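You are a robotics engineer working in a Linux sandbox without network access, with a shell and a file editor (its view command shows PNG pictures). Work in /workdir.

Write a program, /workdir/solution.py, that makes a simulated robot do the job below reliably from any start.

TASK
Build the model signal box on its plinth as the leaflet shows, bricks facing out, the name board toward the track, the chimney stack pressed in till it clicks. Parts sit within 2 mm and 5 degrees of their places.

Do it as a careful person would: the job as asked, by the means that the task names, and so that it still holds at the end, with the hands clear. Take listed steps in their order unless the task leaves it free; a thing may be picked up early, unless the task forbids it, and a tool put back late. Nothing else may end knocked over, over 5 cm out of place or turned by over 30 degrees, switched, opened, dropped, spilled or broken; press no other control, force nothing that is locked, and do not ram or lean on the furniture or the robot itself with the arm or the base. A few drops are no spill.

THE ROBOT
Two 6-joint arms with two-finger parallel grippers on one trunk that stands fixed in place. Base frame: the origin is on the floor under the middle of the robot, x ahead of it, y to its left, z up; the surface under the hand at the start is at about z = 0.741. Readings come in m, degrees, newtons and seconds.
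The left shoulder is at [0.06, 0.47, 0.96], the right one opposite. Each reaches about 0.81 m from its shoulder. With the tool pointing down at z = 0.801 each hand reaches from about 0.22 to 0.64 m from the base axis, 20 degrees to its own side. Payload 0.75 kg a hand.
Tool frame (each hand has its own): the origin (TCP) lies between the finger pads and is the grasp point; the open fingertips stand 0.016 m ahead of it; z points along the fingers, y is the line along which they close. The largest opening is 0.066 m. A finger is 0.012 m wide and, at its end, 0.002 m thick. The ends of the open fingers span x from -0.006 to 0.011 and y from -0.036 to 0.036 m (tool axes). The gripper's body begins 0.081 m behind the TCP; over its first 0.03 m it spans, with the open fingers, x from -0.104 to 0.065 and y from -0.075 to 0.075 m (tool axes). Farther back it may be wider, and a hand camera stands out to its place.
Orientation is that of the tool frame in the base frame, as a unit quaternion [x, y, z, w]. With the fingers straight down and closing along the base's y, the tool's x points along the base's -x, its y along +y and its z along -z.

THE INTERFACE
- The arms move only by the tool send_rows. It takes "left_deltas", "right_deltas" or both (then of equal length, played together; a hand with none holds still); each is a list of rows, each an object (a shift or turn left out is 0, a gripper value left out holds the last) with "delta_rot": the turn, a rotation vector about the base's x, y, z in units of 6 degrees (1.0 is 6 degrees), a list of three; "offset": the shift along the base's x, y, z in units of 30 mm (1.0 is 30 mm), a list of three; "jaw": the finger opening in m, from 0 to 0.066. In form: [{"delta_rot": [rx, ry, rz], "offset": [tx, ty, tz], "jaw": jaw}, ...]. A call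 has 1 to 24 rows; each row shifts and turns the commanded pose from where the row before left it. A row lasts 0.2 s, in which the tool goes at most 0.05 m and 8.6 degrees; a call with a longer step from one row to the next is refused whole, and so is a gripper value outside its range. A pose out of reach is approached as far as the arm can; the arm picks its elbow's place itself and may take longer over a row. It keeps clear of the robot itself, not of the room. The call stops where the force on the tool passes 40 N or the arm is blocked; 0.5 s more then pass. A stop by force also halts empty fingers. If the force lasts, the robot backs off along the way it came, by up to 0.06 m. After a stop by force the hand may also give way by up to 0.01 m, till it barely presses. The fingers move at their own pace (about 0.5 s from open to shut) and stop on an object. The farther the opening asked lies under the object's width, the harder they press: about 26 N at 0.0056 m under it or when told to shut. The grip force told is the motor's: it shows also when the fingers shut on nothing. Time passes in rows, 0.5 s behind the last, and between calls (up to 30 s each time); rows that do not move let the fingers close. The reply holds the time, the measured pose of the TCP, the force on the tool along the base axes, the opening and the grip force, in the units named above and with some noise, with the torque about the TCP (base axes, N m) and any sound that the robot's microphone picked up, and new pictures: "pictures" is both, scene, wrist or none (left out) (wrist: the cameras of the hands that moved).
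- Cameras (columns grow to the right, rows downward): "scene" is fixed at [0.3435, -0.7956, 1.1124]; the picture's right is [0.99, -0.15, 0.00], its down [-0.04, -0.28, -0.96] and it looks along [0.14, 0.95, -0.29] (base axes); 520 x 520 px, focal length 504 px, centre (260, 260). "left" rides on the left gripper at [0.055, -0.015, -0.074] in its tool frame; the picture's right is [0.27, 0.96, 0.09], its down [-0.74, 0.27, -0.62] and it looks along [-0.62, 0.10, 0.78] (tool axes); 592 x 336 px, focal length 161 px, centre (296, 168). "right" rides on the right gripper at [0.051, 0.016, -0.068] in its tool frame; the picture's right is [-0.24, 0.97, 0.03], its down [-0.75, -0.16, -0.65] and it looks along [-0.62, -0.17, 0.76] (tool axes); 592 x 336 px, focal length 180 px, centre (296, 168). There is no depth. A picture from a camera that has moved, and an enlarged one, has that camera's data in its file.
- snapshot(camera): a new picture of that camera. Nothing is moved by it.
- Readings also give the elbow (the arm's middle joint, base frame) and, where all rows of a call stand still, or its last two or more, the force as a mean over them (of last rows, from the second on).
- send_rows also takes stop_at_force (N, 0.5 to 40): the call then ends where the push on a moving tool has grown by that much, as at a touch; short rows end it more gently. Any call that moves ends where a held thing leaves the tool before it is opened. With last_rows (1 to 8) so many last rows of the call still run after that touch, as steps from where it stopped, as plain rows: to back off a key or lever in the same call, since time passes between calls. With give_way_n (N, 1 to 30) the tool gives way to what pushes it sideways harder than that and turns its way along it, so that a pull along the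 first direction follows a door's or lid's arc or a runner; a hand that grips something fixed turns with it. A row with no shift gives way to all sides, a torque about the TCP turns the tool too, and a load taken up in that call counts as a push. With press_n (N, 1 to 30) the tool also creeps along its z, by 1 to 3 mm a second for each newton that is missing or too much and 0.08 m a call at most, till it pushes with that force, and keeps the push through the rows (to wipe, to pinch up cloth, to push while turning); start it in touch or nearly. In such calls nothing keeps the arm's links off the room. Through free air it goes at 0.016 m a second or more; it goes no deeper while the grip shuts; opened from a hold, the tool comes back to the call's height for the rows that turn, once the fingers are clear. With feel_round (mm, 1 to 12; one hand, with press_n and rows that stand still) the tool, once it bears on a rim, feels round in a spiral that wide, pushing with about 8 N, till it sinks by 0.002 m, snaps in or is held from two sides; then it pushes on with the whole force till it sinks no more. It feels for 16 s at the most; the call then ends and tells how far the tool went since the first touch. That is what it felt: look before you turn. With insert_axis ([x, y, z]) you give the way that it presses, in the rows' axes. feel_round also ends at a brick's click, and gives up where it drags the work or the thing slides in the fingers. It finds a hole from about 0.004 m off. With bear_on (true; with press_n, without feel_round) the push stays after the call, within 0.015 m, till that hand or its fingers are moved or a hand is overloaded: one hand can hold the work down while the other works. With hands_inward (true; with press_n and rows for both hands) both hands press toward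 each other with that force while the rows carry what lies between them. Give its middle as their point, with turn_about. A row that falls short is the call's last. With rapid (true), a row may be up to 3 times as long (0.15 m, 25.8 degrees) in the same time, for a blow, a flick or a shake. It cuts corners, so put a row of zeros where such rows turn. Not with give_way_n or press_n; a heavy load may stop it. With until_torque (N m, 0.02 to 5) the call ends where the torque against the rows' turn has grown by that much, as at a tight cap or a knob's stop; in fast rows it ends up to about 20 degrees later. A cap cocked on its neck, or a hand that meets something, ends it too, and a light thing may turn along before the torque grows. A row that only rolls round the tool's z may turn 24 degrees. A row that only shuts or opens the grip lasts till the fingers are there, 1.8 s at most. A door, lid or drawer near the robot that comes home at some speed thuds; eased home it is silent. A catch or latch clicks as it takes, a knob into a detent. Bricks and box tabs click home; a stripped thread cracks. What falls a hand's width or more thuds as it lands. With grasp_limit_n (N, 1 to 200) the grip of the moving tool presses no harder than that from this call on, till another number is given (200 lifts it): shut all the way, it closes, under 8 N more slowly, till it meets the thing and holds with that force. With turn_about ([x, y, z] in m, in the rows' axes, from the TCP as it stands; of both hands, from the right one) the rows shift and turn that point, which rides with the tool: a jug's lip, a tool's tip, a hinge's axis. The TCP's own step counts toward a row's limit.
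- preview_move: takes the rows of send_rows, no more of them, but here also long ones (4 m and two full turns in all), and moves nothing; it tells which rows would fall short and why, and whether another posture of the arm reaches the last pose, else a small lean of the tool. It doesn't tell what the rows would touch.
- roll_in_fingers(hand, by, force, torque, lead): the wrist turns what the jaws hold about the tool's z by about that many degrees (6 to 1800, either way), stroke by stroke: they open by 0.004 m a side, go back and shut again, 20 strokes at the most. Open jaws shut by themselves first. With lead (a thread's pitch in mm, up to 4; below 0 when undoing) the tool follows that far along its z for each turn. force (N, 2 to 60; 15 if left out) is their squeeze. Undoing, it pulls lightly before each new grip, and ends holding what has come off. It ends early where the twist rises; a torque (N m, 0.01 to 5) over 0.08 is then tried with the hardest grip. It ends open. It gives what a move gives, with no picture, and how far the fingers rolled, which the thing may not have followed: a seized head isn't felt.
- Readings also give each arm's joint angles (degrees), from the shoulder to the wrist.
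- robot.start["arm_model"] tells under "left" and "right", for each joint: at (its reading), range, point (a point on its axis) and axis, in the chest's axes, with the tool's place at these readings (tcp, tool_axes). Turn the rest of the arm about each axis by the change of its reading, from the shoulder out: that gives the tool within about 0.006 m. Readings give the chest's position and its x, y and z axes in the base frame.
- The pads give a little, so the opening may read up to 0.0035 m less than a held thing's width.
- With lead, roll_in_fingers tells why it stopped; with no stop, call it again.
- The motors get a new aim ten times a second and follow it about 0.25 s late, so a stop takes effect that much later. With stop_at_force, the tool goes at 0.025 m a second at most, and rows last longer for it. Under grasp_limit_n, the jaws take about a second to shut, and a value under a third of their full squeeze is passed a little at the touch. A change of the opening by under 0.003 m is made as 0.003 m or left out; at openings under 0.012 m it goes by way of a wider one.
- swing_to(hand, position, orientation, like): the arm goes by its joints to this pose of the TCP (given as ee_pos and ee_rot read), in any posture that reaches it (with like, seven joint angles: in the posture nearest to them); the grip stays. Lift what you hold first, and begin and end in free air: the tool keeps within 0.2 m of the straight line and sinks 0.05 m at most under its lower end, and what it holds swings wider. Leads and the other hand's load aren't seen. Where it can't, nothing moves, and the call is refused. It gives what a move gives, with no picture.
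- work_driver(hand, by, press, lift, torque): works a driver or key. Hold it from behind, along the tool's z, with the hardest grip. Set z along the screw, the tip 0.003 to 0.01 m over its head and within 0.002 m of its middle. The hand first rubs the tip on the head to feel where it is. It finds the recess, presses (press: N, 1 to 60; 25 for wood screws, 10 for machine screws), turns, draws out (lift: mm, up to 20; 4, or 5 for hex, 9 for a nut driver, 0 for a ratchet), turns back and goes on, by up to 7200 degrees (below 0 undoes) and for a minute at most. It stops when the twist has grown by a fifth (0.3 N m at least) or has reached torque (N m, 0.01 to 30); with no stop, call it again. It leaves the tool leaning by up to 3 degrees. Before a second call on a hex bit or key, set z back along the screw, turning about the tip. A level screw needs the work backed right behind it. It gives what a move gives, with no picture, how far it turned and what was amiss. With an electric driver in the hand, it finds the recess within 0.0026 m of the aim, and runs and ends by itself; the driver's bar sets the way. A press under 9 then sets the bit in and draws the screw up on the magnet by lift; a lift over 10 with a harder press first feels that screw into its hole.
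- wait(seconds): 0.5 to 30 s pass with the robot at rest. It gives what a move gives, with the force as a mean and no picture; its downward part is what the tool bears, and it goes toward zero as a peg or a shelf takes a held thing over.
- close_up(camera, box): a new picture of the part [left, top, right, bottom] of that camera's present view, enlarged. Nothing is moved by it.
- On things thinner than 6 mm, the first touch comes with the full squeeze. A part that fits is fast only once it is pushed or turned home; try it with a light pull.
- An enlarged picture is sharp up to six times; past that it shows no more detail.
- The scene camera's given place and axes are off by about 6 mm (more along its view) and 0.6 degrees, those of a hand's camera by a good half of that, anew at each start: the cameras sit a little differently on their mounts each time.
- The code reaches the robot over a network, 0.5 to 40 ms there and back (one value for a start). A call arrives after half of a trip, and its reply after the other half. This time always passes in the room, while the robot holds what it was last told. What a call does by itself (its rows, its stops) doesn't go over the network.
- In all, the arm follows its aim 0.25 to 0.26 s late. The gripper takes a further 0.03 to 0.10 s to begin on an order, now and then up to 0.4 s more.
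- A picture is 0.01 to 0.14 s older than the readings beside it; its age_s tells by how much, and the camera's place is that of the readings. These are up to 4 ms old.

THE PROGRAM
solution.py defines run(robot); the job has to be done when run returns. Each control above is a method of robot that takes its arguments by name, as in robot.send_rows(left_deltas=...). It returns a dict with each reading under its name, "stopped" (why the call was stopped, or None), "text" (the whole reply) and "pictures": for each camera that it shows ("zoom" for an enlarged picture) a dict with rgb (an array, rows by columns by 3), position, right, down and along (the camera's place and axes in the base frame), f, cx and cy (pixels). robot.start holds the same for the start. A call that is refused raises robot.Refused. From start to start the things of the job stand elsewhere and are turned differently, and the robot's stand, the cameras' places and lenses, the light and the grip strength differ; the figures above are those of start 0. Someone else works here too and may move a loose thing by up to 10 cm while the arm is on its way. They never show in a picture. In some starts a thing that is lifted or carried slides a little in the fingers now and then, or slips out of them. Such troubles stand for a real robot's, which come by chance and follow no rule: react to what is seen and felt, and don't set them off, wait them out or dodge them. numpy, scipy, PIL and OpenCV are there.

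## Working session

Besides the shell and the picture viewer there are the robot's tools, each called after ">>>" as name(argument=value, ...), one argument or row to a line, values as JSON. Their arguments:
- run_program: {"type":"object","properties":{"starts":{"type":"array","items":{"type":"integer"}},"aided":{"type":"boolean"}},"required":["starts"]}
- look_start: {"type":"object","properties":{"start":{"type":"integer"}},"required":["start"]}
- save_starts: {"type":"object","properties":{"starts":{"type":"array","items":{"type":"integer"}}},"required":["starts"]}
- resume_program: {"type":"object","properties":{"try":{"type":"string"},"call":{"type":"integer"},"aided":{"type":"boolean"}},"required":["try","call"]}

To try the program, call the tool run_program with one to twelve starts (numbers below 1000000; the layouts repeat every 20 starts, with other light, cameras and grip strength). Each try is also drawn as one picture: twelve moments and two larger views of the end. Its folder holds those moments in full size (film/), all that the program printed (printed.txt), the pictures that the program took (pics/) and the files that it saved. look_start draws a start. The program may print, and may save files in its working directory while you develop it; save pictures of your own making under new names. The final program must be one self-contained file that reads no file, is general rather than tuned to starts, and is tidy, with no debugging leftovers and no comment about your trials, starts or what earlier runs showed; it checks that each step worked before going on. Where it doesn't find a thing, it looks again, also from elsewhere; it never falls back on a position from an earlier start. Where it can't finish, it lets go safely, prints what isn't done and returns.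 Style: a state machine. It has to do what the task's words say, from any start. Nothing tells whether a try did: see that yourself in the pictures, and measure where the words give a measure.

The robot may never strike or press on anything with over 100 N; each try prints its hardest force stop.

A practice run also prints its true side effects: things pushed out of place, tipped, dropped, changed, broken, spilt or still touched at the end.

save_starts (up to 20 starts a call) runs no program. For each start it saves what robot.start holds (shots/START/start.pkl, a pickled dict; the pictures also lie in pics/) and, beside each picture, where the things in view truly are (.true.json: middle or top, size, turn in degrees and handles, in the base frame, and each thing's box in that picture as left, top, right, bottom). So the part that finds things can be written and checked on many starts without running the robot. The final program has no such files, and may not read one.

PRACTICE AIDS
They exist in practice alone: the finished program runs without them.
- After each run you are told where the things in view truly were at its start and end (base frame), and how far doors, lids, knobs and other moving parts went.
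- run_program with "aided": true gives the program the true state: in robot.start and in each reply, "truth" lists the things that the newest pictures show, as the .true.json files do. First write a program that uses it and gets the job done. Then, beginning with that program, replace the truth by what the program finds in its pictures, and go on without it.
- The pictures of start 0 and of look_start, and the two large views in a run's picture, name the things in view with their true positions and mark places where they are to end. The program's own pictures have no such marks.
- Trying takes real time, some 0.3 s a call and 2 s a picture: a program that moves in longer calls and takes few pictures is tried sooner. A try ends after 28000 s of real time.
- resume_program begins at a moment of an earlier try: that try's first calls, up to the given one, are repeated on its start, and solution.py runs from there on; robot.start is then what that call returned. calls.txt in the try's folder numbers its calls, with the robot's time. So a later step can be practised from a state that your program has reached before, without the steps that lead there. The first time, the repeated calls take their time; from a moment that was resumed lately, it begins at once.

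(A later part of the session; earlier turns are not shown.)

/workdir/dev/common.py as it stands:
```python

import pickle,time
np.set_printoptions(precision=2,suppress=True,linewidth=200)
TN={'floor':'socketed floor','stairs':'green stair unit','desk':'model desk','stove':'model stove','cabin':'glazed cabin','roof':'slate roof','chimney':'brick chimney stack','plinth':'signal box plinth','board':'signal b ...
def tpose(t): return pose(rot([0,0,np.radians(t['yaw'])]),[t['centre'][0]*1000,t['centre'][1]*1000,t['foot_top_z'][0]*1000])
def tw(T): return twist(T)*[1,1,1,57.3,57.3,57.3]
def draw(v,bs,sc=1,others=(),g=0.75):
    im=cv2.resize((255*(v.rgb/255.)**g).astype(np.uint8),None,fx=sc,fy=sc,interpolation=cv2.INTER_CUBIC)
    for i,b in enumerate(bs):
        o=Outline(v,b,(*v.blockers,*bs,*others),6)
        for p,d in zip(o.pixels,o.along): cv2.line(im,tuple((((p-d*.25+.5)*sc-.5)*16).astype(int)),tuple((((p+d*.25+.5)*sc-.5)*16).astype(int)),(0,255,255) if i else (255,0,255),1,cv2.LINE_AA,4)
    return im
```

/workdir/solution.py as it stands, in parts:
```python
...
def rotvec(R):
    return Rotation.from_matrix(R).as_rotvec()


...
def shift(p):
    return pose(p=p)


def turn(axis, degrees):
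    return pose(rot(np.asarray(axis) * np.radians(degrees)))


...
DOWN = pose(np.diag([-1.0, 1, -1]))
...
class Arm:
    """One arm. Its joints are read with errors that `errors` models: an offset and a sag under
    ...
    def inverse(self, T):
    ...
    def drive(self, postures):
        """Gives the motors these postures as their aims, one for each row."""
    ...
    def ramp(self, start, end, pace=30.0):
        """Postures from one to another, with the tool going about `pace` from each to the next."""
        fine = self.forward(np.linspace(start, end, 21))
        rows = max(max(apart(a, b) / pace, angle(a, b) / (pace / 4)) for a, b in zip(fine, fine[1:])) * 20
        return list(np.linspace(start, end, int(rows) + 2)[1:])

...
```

>>> run_program(
  starts=[0,7],
)

```text
start 0: the program crashed; ended at 34 s after 14 calls; force stops 0; side effects: none; picture: runs/010_start0/film.png
truly, at the start (base frame, m): two-window wall middle [0.499, 0.246, 0.775], turned -92.0 degrees; flue wall middle [0.448, 0.242, 0.775], turned -90.0 degrees; door wall middle [0.371, 0.282, 0.775], turned -90.0 degrees; one-window wall middle [0.371, 0.202, 0.775], turned -90.0 degrees; socketed floor middle [0.55, 0.013, 0.759], turned 7.0 degrees; lever frame middle [0.606, -0.184, 0.764], turned -4.0 degrees; model stove middle [0.559, -0.237, 0.771], turned 85.0 degrees; model desk middle [0.282, -0.226, 0.753], turned -4.0 degrees; glazed cabin middle [0.33, -0.154, 0.776], turned 83.0 degrees; slate roof middle [0.446, -0.193, 0.768], turned 78.0 degrees; green stair unit middle [0.509, -0.269, 0.78], turned 114.0 degrees; brick chimney stack middle [0.553, -0.057, 0.758], turned 103.0 degrees; signal box plinth middle [0.403, 0.008, 0.782], turned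 -90.0 degrees; signal box kit board middle [0.446, 0.008, 0.751], turned -90.0 degrees
truly, at the end (base frame, m): two-window wall middle [0.499, 0.246, 0.775], turned -92.0 degrees; flue wall middle [0.448, 0.242, 0.775], turned -90.0 degrees; door wall middle [0.371, 0.282, 0.775], turned -90.0 degrees; one-window wall middle [0.371, 0.202, 0.775], turned -90.0 degrees; socketed floor middle [0.55, 0.013, 0.759], turned 7.0 degrees; lever frame middle [0.606, -0.184, 0.764], turned -4.0 degrees; model stove middle [0.559, -0.237, 0.771], turned 85.0 degrees; model desk middle [0.282, -0.226, 0.753], turned -4.0 degrees; glazed cabin middle [0.33, -0.154, 0.776], turned 83.0 degrees; slate roof middle [0.446, -0.193, 0.768], turned 78.0 degrees; green stair unit middle [0.509, -0.269, 0.78], turned 114.0 degrees; brick chimney stack middle [0.553, -0.057, 0.758], turned 103.0 degrees; signal box plinth middle [0.403, 0.008, 0.782], turned -90.0 degrees; signal box kit board middle [0.446, 0.008, 0.751], turned -90.0 degrees; signal box leaflet middle [0.788, -0.006, 0.872], turned -76.0 degrees; blue plug middle [0.516, 0.425, 0.747], turned 90.0 degrees
[ 267.3  373.6 1062.3]
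[ 268.5 -371.7 1062.2]
q [-45.84  33.46  81.05 -28.59  46.71  60.55] 1 3
[-0.58  0.11  0.27  0.91 -1.59 -0.92] [ 0.36 -2.93 -2.39]
[ 0.04  0.13 -0.35  0.17  0.24 -0.04] [ 0.92 -0.27  0.4 ]
[-0.    0.15 -0.03 -0.06 -0.1   0.1 ] [ 0.17 -0.23 -1.11] wait [0. 0. 0. 0. 0. 0.]
[-0.   -0.13  0.35 -0.27 -0.42  0.4 ] [-0.22  0.01 -0.15]
[-0.07 -0.1   0.2   0.09 -0.04 -0.14] [-0.9   0.35 -0.32]
[ 0.13  0.03  0.14 -0.13 -0.07  0.02] [ 0.54  0.95 -0.89] plunge [-0.02  0.96  0.17 -0.07 -0.19 -0.06] [ -1.2   1.1 -10.1]
[ 0.05 -0.02  0.07  0.06  0.12  0.17] [-0.19  0.81 -0.42] plunge [-0.03  0.77  0.4   0.21 -0.27 -0.13] [-1.4  2.2 -9.9]
Traceback (most recent call last):
  File "solution.py", line 1065, in run
    a.drive([aim+back]*3+list(np.linspace(aim+back,up,n+1)[1:])+[up]+list(np.linspace(up,aim,4)[1:])+[aim])
    ~~~~~~~^^^^^^^^^^^^^^^^^^^^^^^^^^^^^^^^^^^^^^^^^^^^^^^^^^^^^^^^^^^^^^^^^^^^^^^^^^^^^^^^^^^^^^^^^^^^^^^^
  File "solution.py", line 848, in drive
    self._send(rows)
    ~~~~~~~~~~^^^^^^
  File "solution.py", line 830, in _send
    self._take(self.robot.send_rows(**{self.name + '_deltas': rows}, **options))
               ~~~~~~~~~~~~~~~~~~~~^^^^^^^^^^^^^^^^^^^^^^^^^^^^^^^^^^^^^^^^^^^^
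Refused: row 1 steps farther than a row can; nothing moved

start 7: the program crashed; ended at 34 s after 14 calls; force stops 0; side effects: none; picture: runs/010_start7/film.png
truly, at the start (base frame, m): two-window wall middle [0.548, 0.179, 0.784], turned -91.0 degrees; flue wall middle [0.498, 0.177, 0.784], turned -95.0 degrees; door wall middle [0.424, 0.223, 0.784], turned -95.0 degrees; one-window wall middle [0.402, 0.143, 0.784], turned -107.0 degrees; socketed floor middle [0.565, -0.098, 0.768], turned 121.0 degrees; lever frame middle [0.306, -0.343, 0.777], turned 165.0 degrees; model stove middle [0.356, -0.268, 0.78], turned -118.0 degrees; model desk middle [0.439, -0.344, 0.772], turned -130.0 degrees; glazed cabin middle [0.562, -0.245, 0.785], turned 92.0 degrees; slate roof middle [0.439, -0.239, 0.776], turned 123.0 degrees; green stair unit middle [0.508, -0.337, 0.789], turned 6.0 degrees; brick chimney stack middle [0.652, 0.189, 0.756], turned -34.0 degrees; signal box plinth middle [0.432, -0.05, 0.791], turned -95.0 degrees; signal box kit board middle [0.474, -0.054, 0.759], turned -95.0 degrees; blue plug middle [0.582, 0.355, 0.756], turned 85.0 degrees; red plug middle [0.658, 0.348, 0.756], turned 85.0 degrees
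truly, at the end (base frame, m): two-window wall middle [0.548, 0.179, 0.784], turned -91.0 degrees; flue wall middle [0.498, 0.177, 0.784], turned -95.0 degrees; door wall middle [0.424, 0.223, 0.784], turned -95.0 degrees; one-window wall middle [0.402, 0.143, 0.784], turned -107.0 degrees; socketed floor middle [0.565, -0.098, 0.768], turned 121.0 degrees; lever frame middle [0.306, -0.343, 0.777], turned 165.0 degrees; model stove middle [0.356, -0.268, 0.78], turned -118.0 degrees; model desk middle [0.439, -0.344, 0.772], turned -130.0 degrees; glazed cabin middle [0.562, -0.245, 0.785], turned 92.0 degrees; slate roof middle [0.439, -0.239, 0.776], turned 123.0 degrees; green stair unit middle [0.508, -0.337, 0.789], turned 6.0 degrees; brick chimney stack middle [0.652, 0.189, 0.756], turned -34.0 degrees; signal box plinth middle [0.432, -0.05, 0.791], turned -95.0 degrees; signal box kit board middle [0.474, -0.054, 0.759], turned -95.0 degrees; signal box leaflet middle [0.787, -0.057, 0.885], turned -97.0 degrees; blue plug middle [0.582, 0.355, 0.756], turned 85.0 degrees
[ 269.2  371.3 1062.5]
[ 266.2 -374.8 1061.3]
q [-45.84  33.46  81.05 -28.59  46.71  60.55] 1 3
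[-0.49 -0.3   1.08  0.99 -1.96 -0.7 ] [-0.24 -0.23 -3.09]
[ 0.25  0.17 -0.08 -0.21  0.33  0.35] [ 0.82  1.43 -1.2 ]
[-0.13  0.04  0.06  0.3   0.14 -0.39] [-1.33  0.27 -1.21] wait [0. 0. 0. 0. 0. 0.]
[-0.11  0.16 -0.41  0.05  0.02 -0.25] [ 0.48 -1.89  0.85]
[-0.03 -0.09 -0.25  0.01  0.18 -0.11] [ 0.2  -0.95  2.18]
[ 0.03  0.3  -0.02 -0.04  0.17  0.09] [-0.56  0.55 -2.89] plunge [-0.01  0.8   0.16 -0.24  0.27  0.08] [-2.5  1.3 -8.7]
[ 0.02  0.11  0.09 -0.25 -0.57  0.51] [ 1.11 -0.79 -0.82] plunge [ 0.06  0.89  0.01 -0.35 -0.17  0.56] [-0.4  0.4 -8.2]
Traceback (most recent call last):
  File "solution.py", line 1065, in run
    a.drive([aim+back]*3+list(np.linspace(aim+back,up,n+1)[1:])+[up]+list(np.linspace(up,aim,4)[1:])+[aim])
    ~~~~~~~^^^^^^^^^^^^^^^^^^^^^^^^^^^^^^^^^^^^^^^^^^^^^^^^^^^^^^^^^^^^^^^^^^^^^^^^^^^^^^^^^^^^^^^^^^^^^^^^
  File "solution.py", line 848, in drive
    self._send(rows)
    ~~~~~~~~~~^^^^^^
  File "solution.py", line 830, in _send
    self._take(self.robot.send_rows(**{self.name + '_deltas': rows}, **options))
               ~~~~~~~~~~~~~~~~~~~~^^^^^^^^^^^^^^^^^^^^^^^^^^^^^^^^^^^^^^^^^^^^
Refused: row 1 steps farther than a row can; nothing moved
```

```bash
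cd /workdir; cat > dev/e1.py <<'E'

def run(robot):
    rng=np.random.default_rng(0)
    arms={n:Arm(robot,n) for n in('left','right')}
    for a in arms.values(): a.drive(a.ramp(a.aim,a.home))
    a=arms['left']
    def go(Ts): a.drive([a.inverse(T) for T in Ts])
    def err(T): return np.r_[a.reading[:3,3]-T[:3,3],np.degrees(rotvec(a.reading[:3,:3]@T[:3,:3].T))]
    T=shift((400,20,880))@turn(X,-30)@turn(Z,-90)@DOWN
    a.drive(a.ramp(a.aim,a.inverse(T)))
    for d in ((0,0,0),(0,0,40),(0,0,0),(0,0,8),(0,0,0),(3,0,0),(0,0,0),(0,3,0),(0,0,0)):
        U=shift(d)@T;go([U]);s=f'{d} {err(U).round(1)}'
        for n in (1,3,10): go([U]*n);s+=f' {err(U)[:3].round(1)}'
        print(s)
    for name,n,still,dith in (('fast',3,0,0),('fast still',3,5,0),('slow',12,0,0),('slow still',12,5,0),('dither',12,0,2.)):
        E=[]
        for k in range(10):
            U=shift(rng.uniform(-2,2,3))@T;up=shift(Z*12)@U
            go([up]*4+[shift(Z*12*(1-(i+1)/n)+dith*(i<n-1)*np.array([np.cos(i*np.pi*2/3),np.sin(i*np.pi*2/3),0]))@U for i in range(n)]+[U]*still);E.append(err(U))
        print(name,np.mean(E,0),np.std(E,0))
    for name,amp,n in (('ring',3,9),('ring',2,12),('ring',4,18)):
        E=[]
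        for k in range(10):
            U=shift(rng.uniform(-2,2,3))@T
            go([shift(amp*(1-i/n)*np.array([np.cos(i*np.pi*2/3),np.sin(i*np.pi*2/3),0]))@U for i in range(n+1)]);E.append(err(U))
        print(name,amp,n,np.mean(E,0),np.std(E,0))
    print(a.reply['text'])
E
cat src/*.py dev/common.py dev/e1.py > solution.py
```

```text
(no output)
```

>>> run_program(
  starts=[7],
)

```text
start 7: the program ran to its end; ended at 324 s after 119 calls; force stops 0; side effects: none; picture: runs/011_start7/film.png
truly, at the start (base frame, m): two-window wall middle [0.548, 0.179, 0.784], turned -91.0 degrees; flue wall middle [0.498, 0.177, 0.784], turned -95.0 degrees; door wall middle [0.424, 0.223, 0.784], turned -95.0 degrees; one-window wall middle [0.402, 0.143, 0.784], turned -107.0 degrees; socketed floor middle [0.565, -0.098, 0.768], turned 121.0 degrees; lever frame middle [0.306, -0.343, 0.777], turned 165.0 degrees; model stove middle [0.356, -0.268, 0.78], turned -118.0 degrees; model desk middle [0.439, -0.344, 0.772], turned -130.0 degrees; glazed cabin middle [0.562, -0.245, 0.785], turned 92.0 degrees; slate roof middle [0.439, -0.239, 0.776], turned 123.0 degrees; green stair unit middle [0.508, -0.337, 0.789], turned 6.0 degrees; brick chimney stack middle [0.652, 0.189, 0.756], turned -34.0 degrees; signal box plinth middle [0.432, -0.05, 0.791], turned -95.0 degrees; signal box kit board middle [0.474, -0.054, 0.759], turned -95.0 degrees; blue plug middle [0.582, 0.355, 0.756], turned 85.0 degrees; red plug middle [0.658, 0.348, 0.756], turned 85.0 degrees
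truly, at the end (base frame, m): two-window wall middle [0.548, 0.179, 0.784], turned -91.0 degrees; flue wall middle [0.498, 0.177, 0.784], turned -95.0 degrees; door wall middle [0.424, 0.223, 0.784], turned -95.0 degrees; one-window wall middle [0.402, 0.143, 0.784], turned -107.0 degrees; socketed floor middle [0.565, -0.098, 0.768], turned 121.0 degrees; lever frame middle [0.306, -0.343, 0.777], turned 165.0 degrees; model stove middle [0.356, -0.268, 0.78], turned -118.0 degrees; model desk middle [0.439, -0.344, 0.772], turned -130.0 degrees; glazed cabin middle [0.562, -0.245, 0.785], turned 92.0 degrees; slate roof middle [0.439, -0.239, 0.776], turned 123.0 degrees; green stair unit middle [0.508, -0.337, 0.789], turned 6.0 degrees; brick chimney stack middle [0.652, 0.189, 0.756], turned -34.0 degrees; signal box plinth middle [0.432, -0.05, 0.791], turned -95.0 degrees; signal box kit board middle [0.474, -0.054, 0.759], turned -95.0 degrees; signal box leaflet middle [0.787, -0.057, 0.885], turned -97.0 degrees; blue plug middle [0.582, 0.355, 0.756], turned 85.0 degrees
(0, 0, 0) [-4.   1.6 -0.4  0.5  1.9 -0.6] [-4.   1.6 -0.4] [-4.   1.6 -0.4] [-4.   1.6 -0.3]
(0, 0, 40) [ -4.6   1.5 -18.4   1.3   2.7  -0.4] [ -4.7   1.5 -17.8] [ -4.7   1.5 -17.8] [ -4.7   1.5 -17.8]
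(0, 0, 0) [-0.2 -2.2  4.9 -0.1  1.1 -0.5] [-0.5 -2.   3.9] [-0.5 -2.   3.9] [-0.5 -2.   3.9]
(0, 0, 8) [-2.3 -0.6 -4.8  0.3  1.7 -0.5] [-2.3 -0.5 -4.8] [-2.3 -0.5 -4.8] [-2.3 -0.5 -4.8]
(0, 0, 0) [-1.2 -1.5  3.1 -0.1  1.2 -0.7] [-1.2 -1.5  3.1] [-1.2 -1.5  3.1] [-1.2 -1.5  3.1]
(3, 0, 0) [-1.4  1.5 -0.6  0.2  1.6 -0.3] [-1.5  1.6 -0.6] [-1.4  1.6 -0.6] [-1.4  1.6 -0.6]
(0, 0, 0) [ 0.9  0.7 -0.5  0.3  1.5 -0.3] [ 0.9  0.6 -0.5] [ 0.9  0.6 -0.5] [ 0.9  0.6 -0.5]
(0, 3, 0) [-1.  -0.5 -3.5  0.4  1.8 -0.6] [-1.1 -0.5 -3.6] [-1.1 -0.5 -3.6] [-1.1 -0.5 -3.6]
(0, 0, 0) [-1.   2.5 -3.6  0.4  1.8 -0.6] [-1.1  2.5 -3.6] [-1.1  2.5 -3.6] [-1.1  2.5 -3.6]
fast [-0.72  0.87  0.01  0.25  1.57 -0.47] [0.79 0.99 2.88 0.19 0.23 0.09]
fast still [ 0.51  1.05  0.82  0.11  1.47 -0.38] [0.77 0.5  2.42 0.17 0.18 0.1 ]
slow [-0.29  1.18 -0.15  0.18  1.53 -0.43] [0.56 0.5  2.34 0.18 0.2  0.07]
slow still [-0.32  1.17  0.34  0.19  1.54 -0.43] [0.53 0.75 2.21 0.2  0.19 0.07]
dither [-1.1  -0.05  0.75  0.18  1.47 -0.48] [0.45 1.11 2.02 0.14 0.16 0.08]
ring 3 9 [-0.49 -1.16 -2.57  0.35  1.73 -0.5 ] [1.05 0.57 2.11 0.16 0.17 0.05]
ring 2 12 [ 1.49 -0.67 -3.68  0.38  1.76 -0.44] [0.51 0.57 2.12 0.14 0.14 0.04]
ring 4 18 [ 0.24 -0.68 -5.07  0.51  1.87 -0.51] [0.87 0.59 2.08 0.17 0.15 0.05]
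clock: 324.3
left_ee_pos: [0.4004, 0.0195, 0.8756]
left_ee_rot: [0.684, 0.684, -0.192, 0.167]
left_ft_force: [-2.3, 3.5, -1.3]
left_ft_torque: [-0.07, -0.06, 0.04]
left_grip_width: 0.066
left_gripper_force: 0.1
left_joint angles: [45.4, 35.0, 0.0, 79.0, 29.0, 49.4, -60.5]
left_elbow: [0.215, 0.313, 1.1718]
right_ee_pos: [0.266, -0.3759, 1.0605]
right_ee_rot: [-0.217, 0.976, 0.006, -0.006]
right_ft_force: [6.1, 2.5, 3.8]
right_ft_torque: [-0.21, 0.22, -0.03]
right_grip_width: 0.066
right_gripper_force: 0.1
right_joint angles: [23.9, -24.8, 0.0, 114.2, 0.8, 91.1, -1.2]
right_elbow: [-0.0049, -0.499, 1.257]
left joints allow a turn about the tool's z of: [110.0, -230.0]
chest position: [0.0001, 0.0001, 0.96]
chest axes: [[1.0, 0.0, 0.0], [0.0, 1.0, 0.0], [0.0, 0.0, 1.0]]
```

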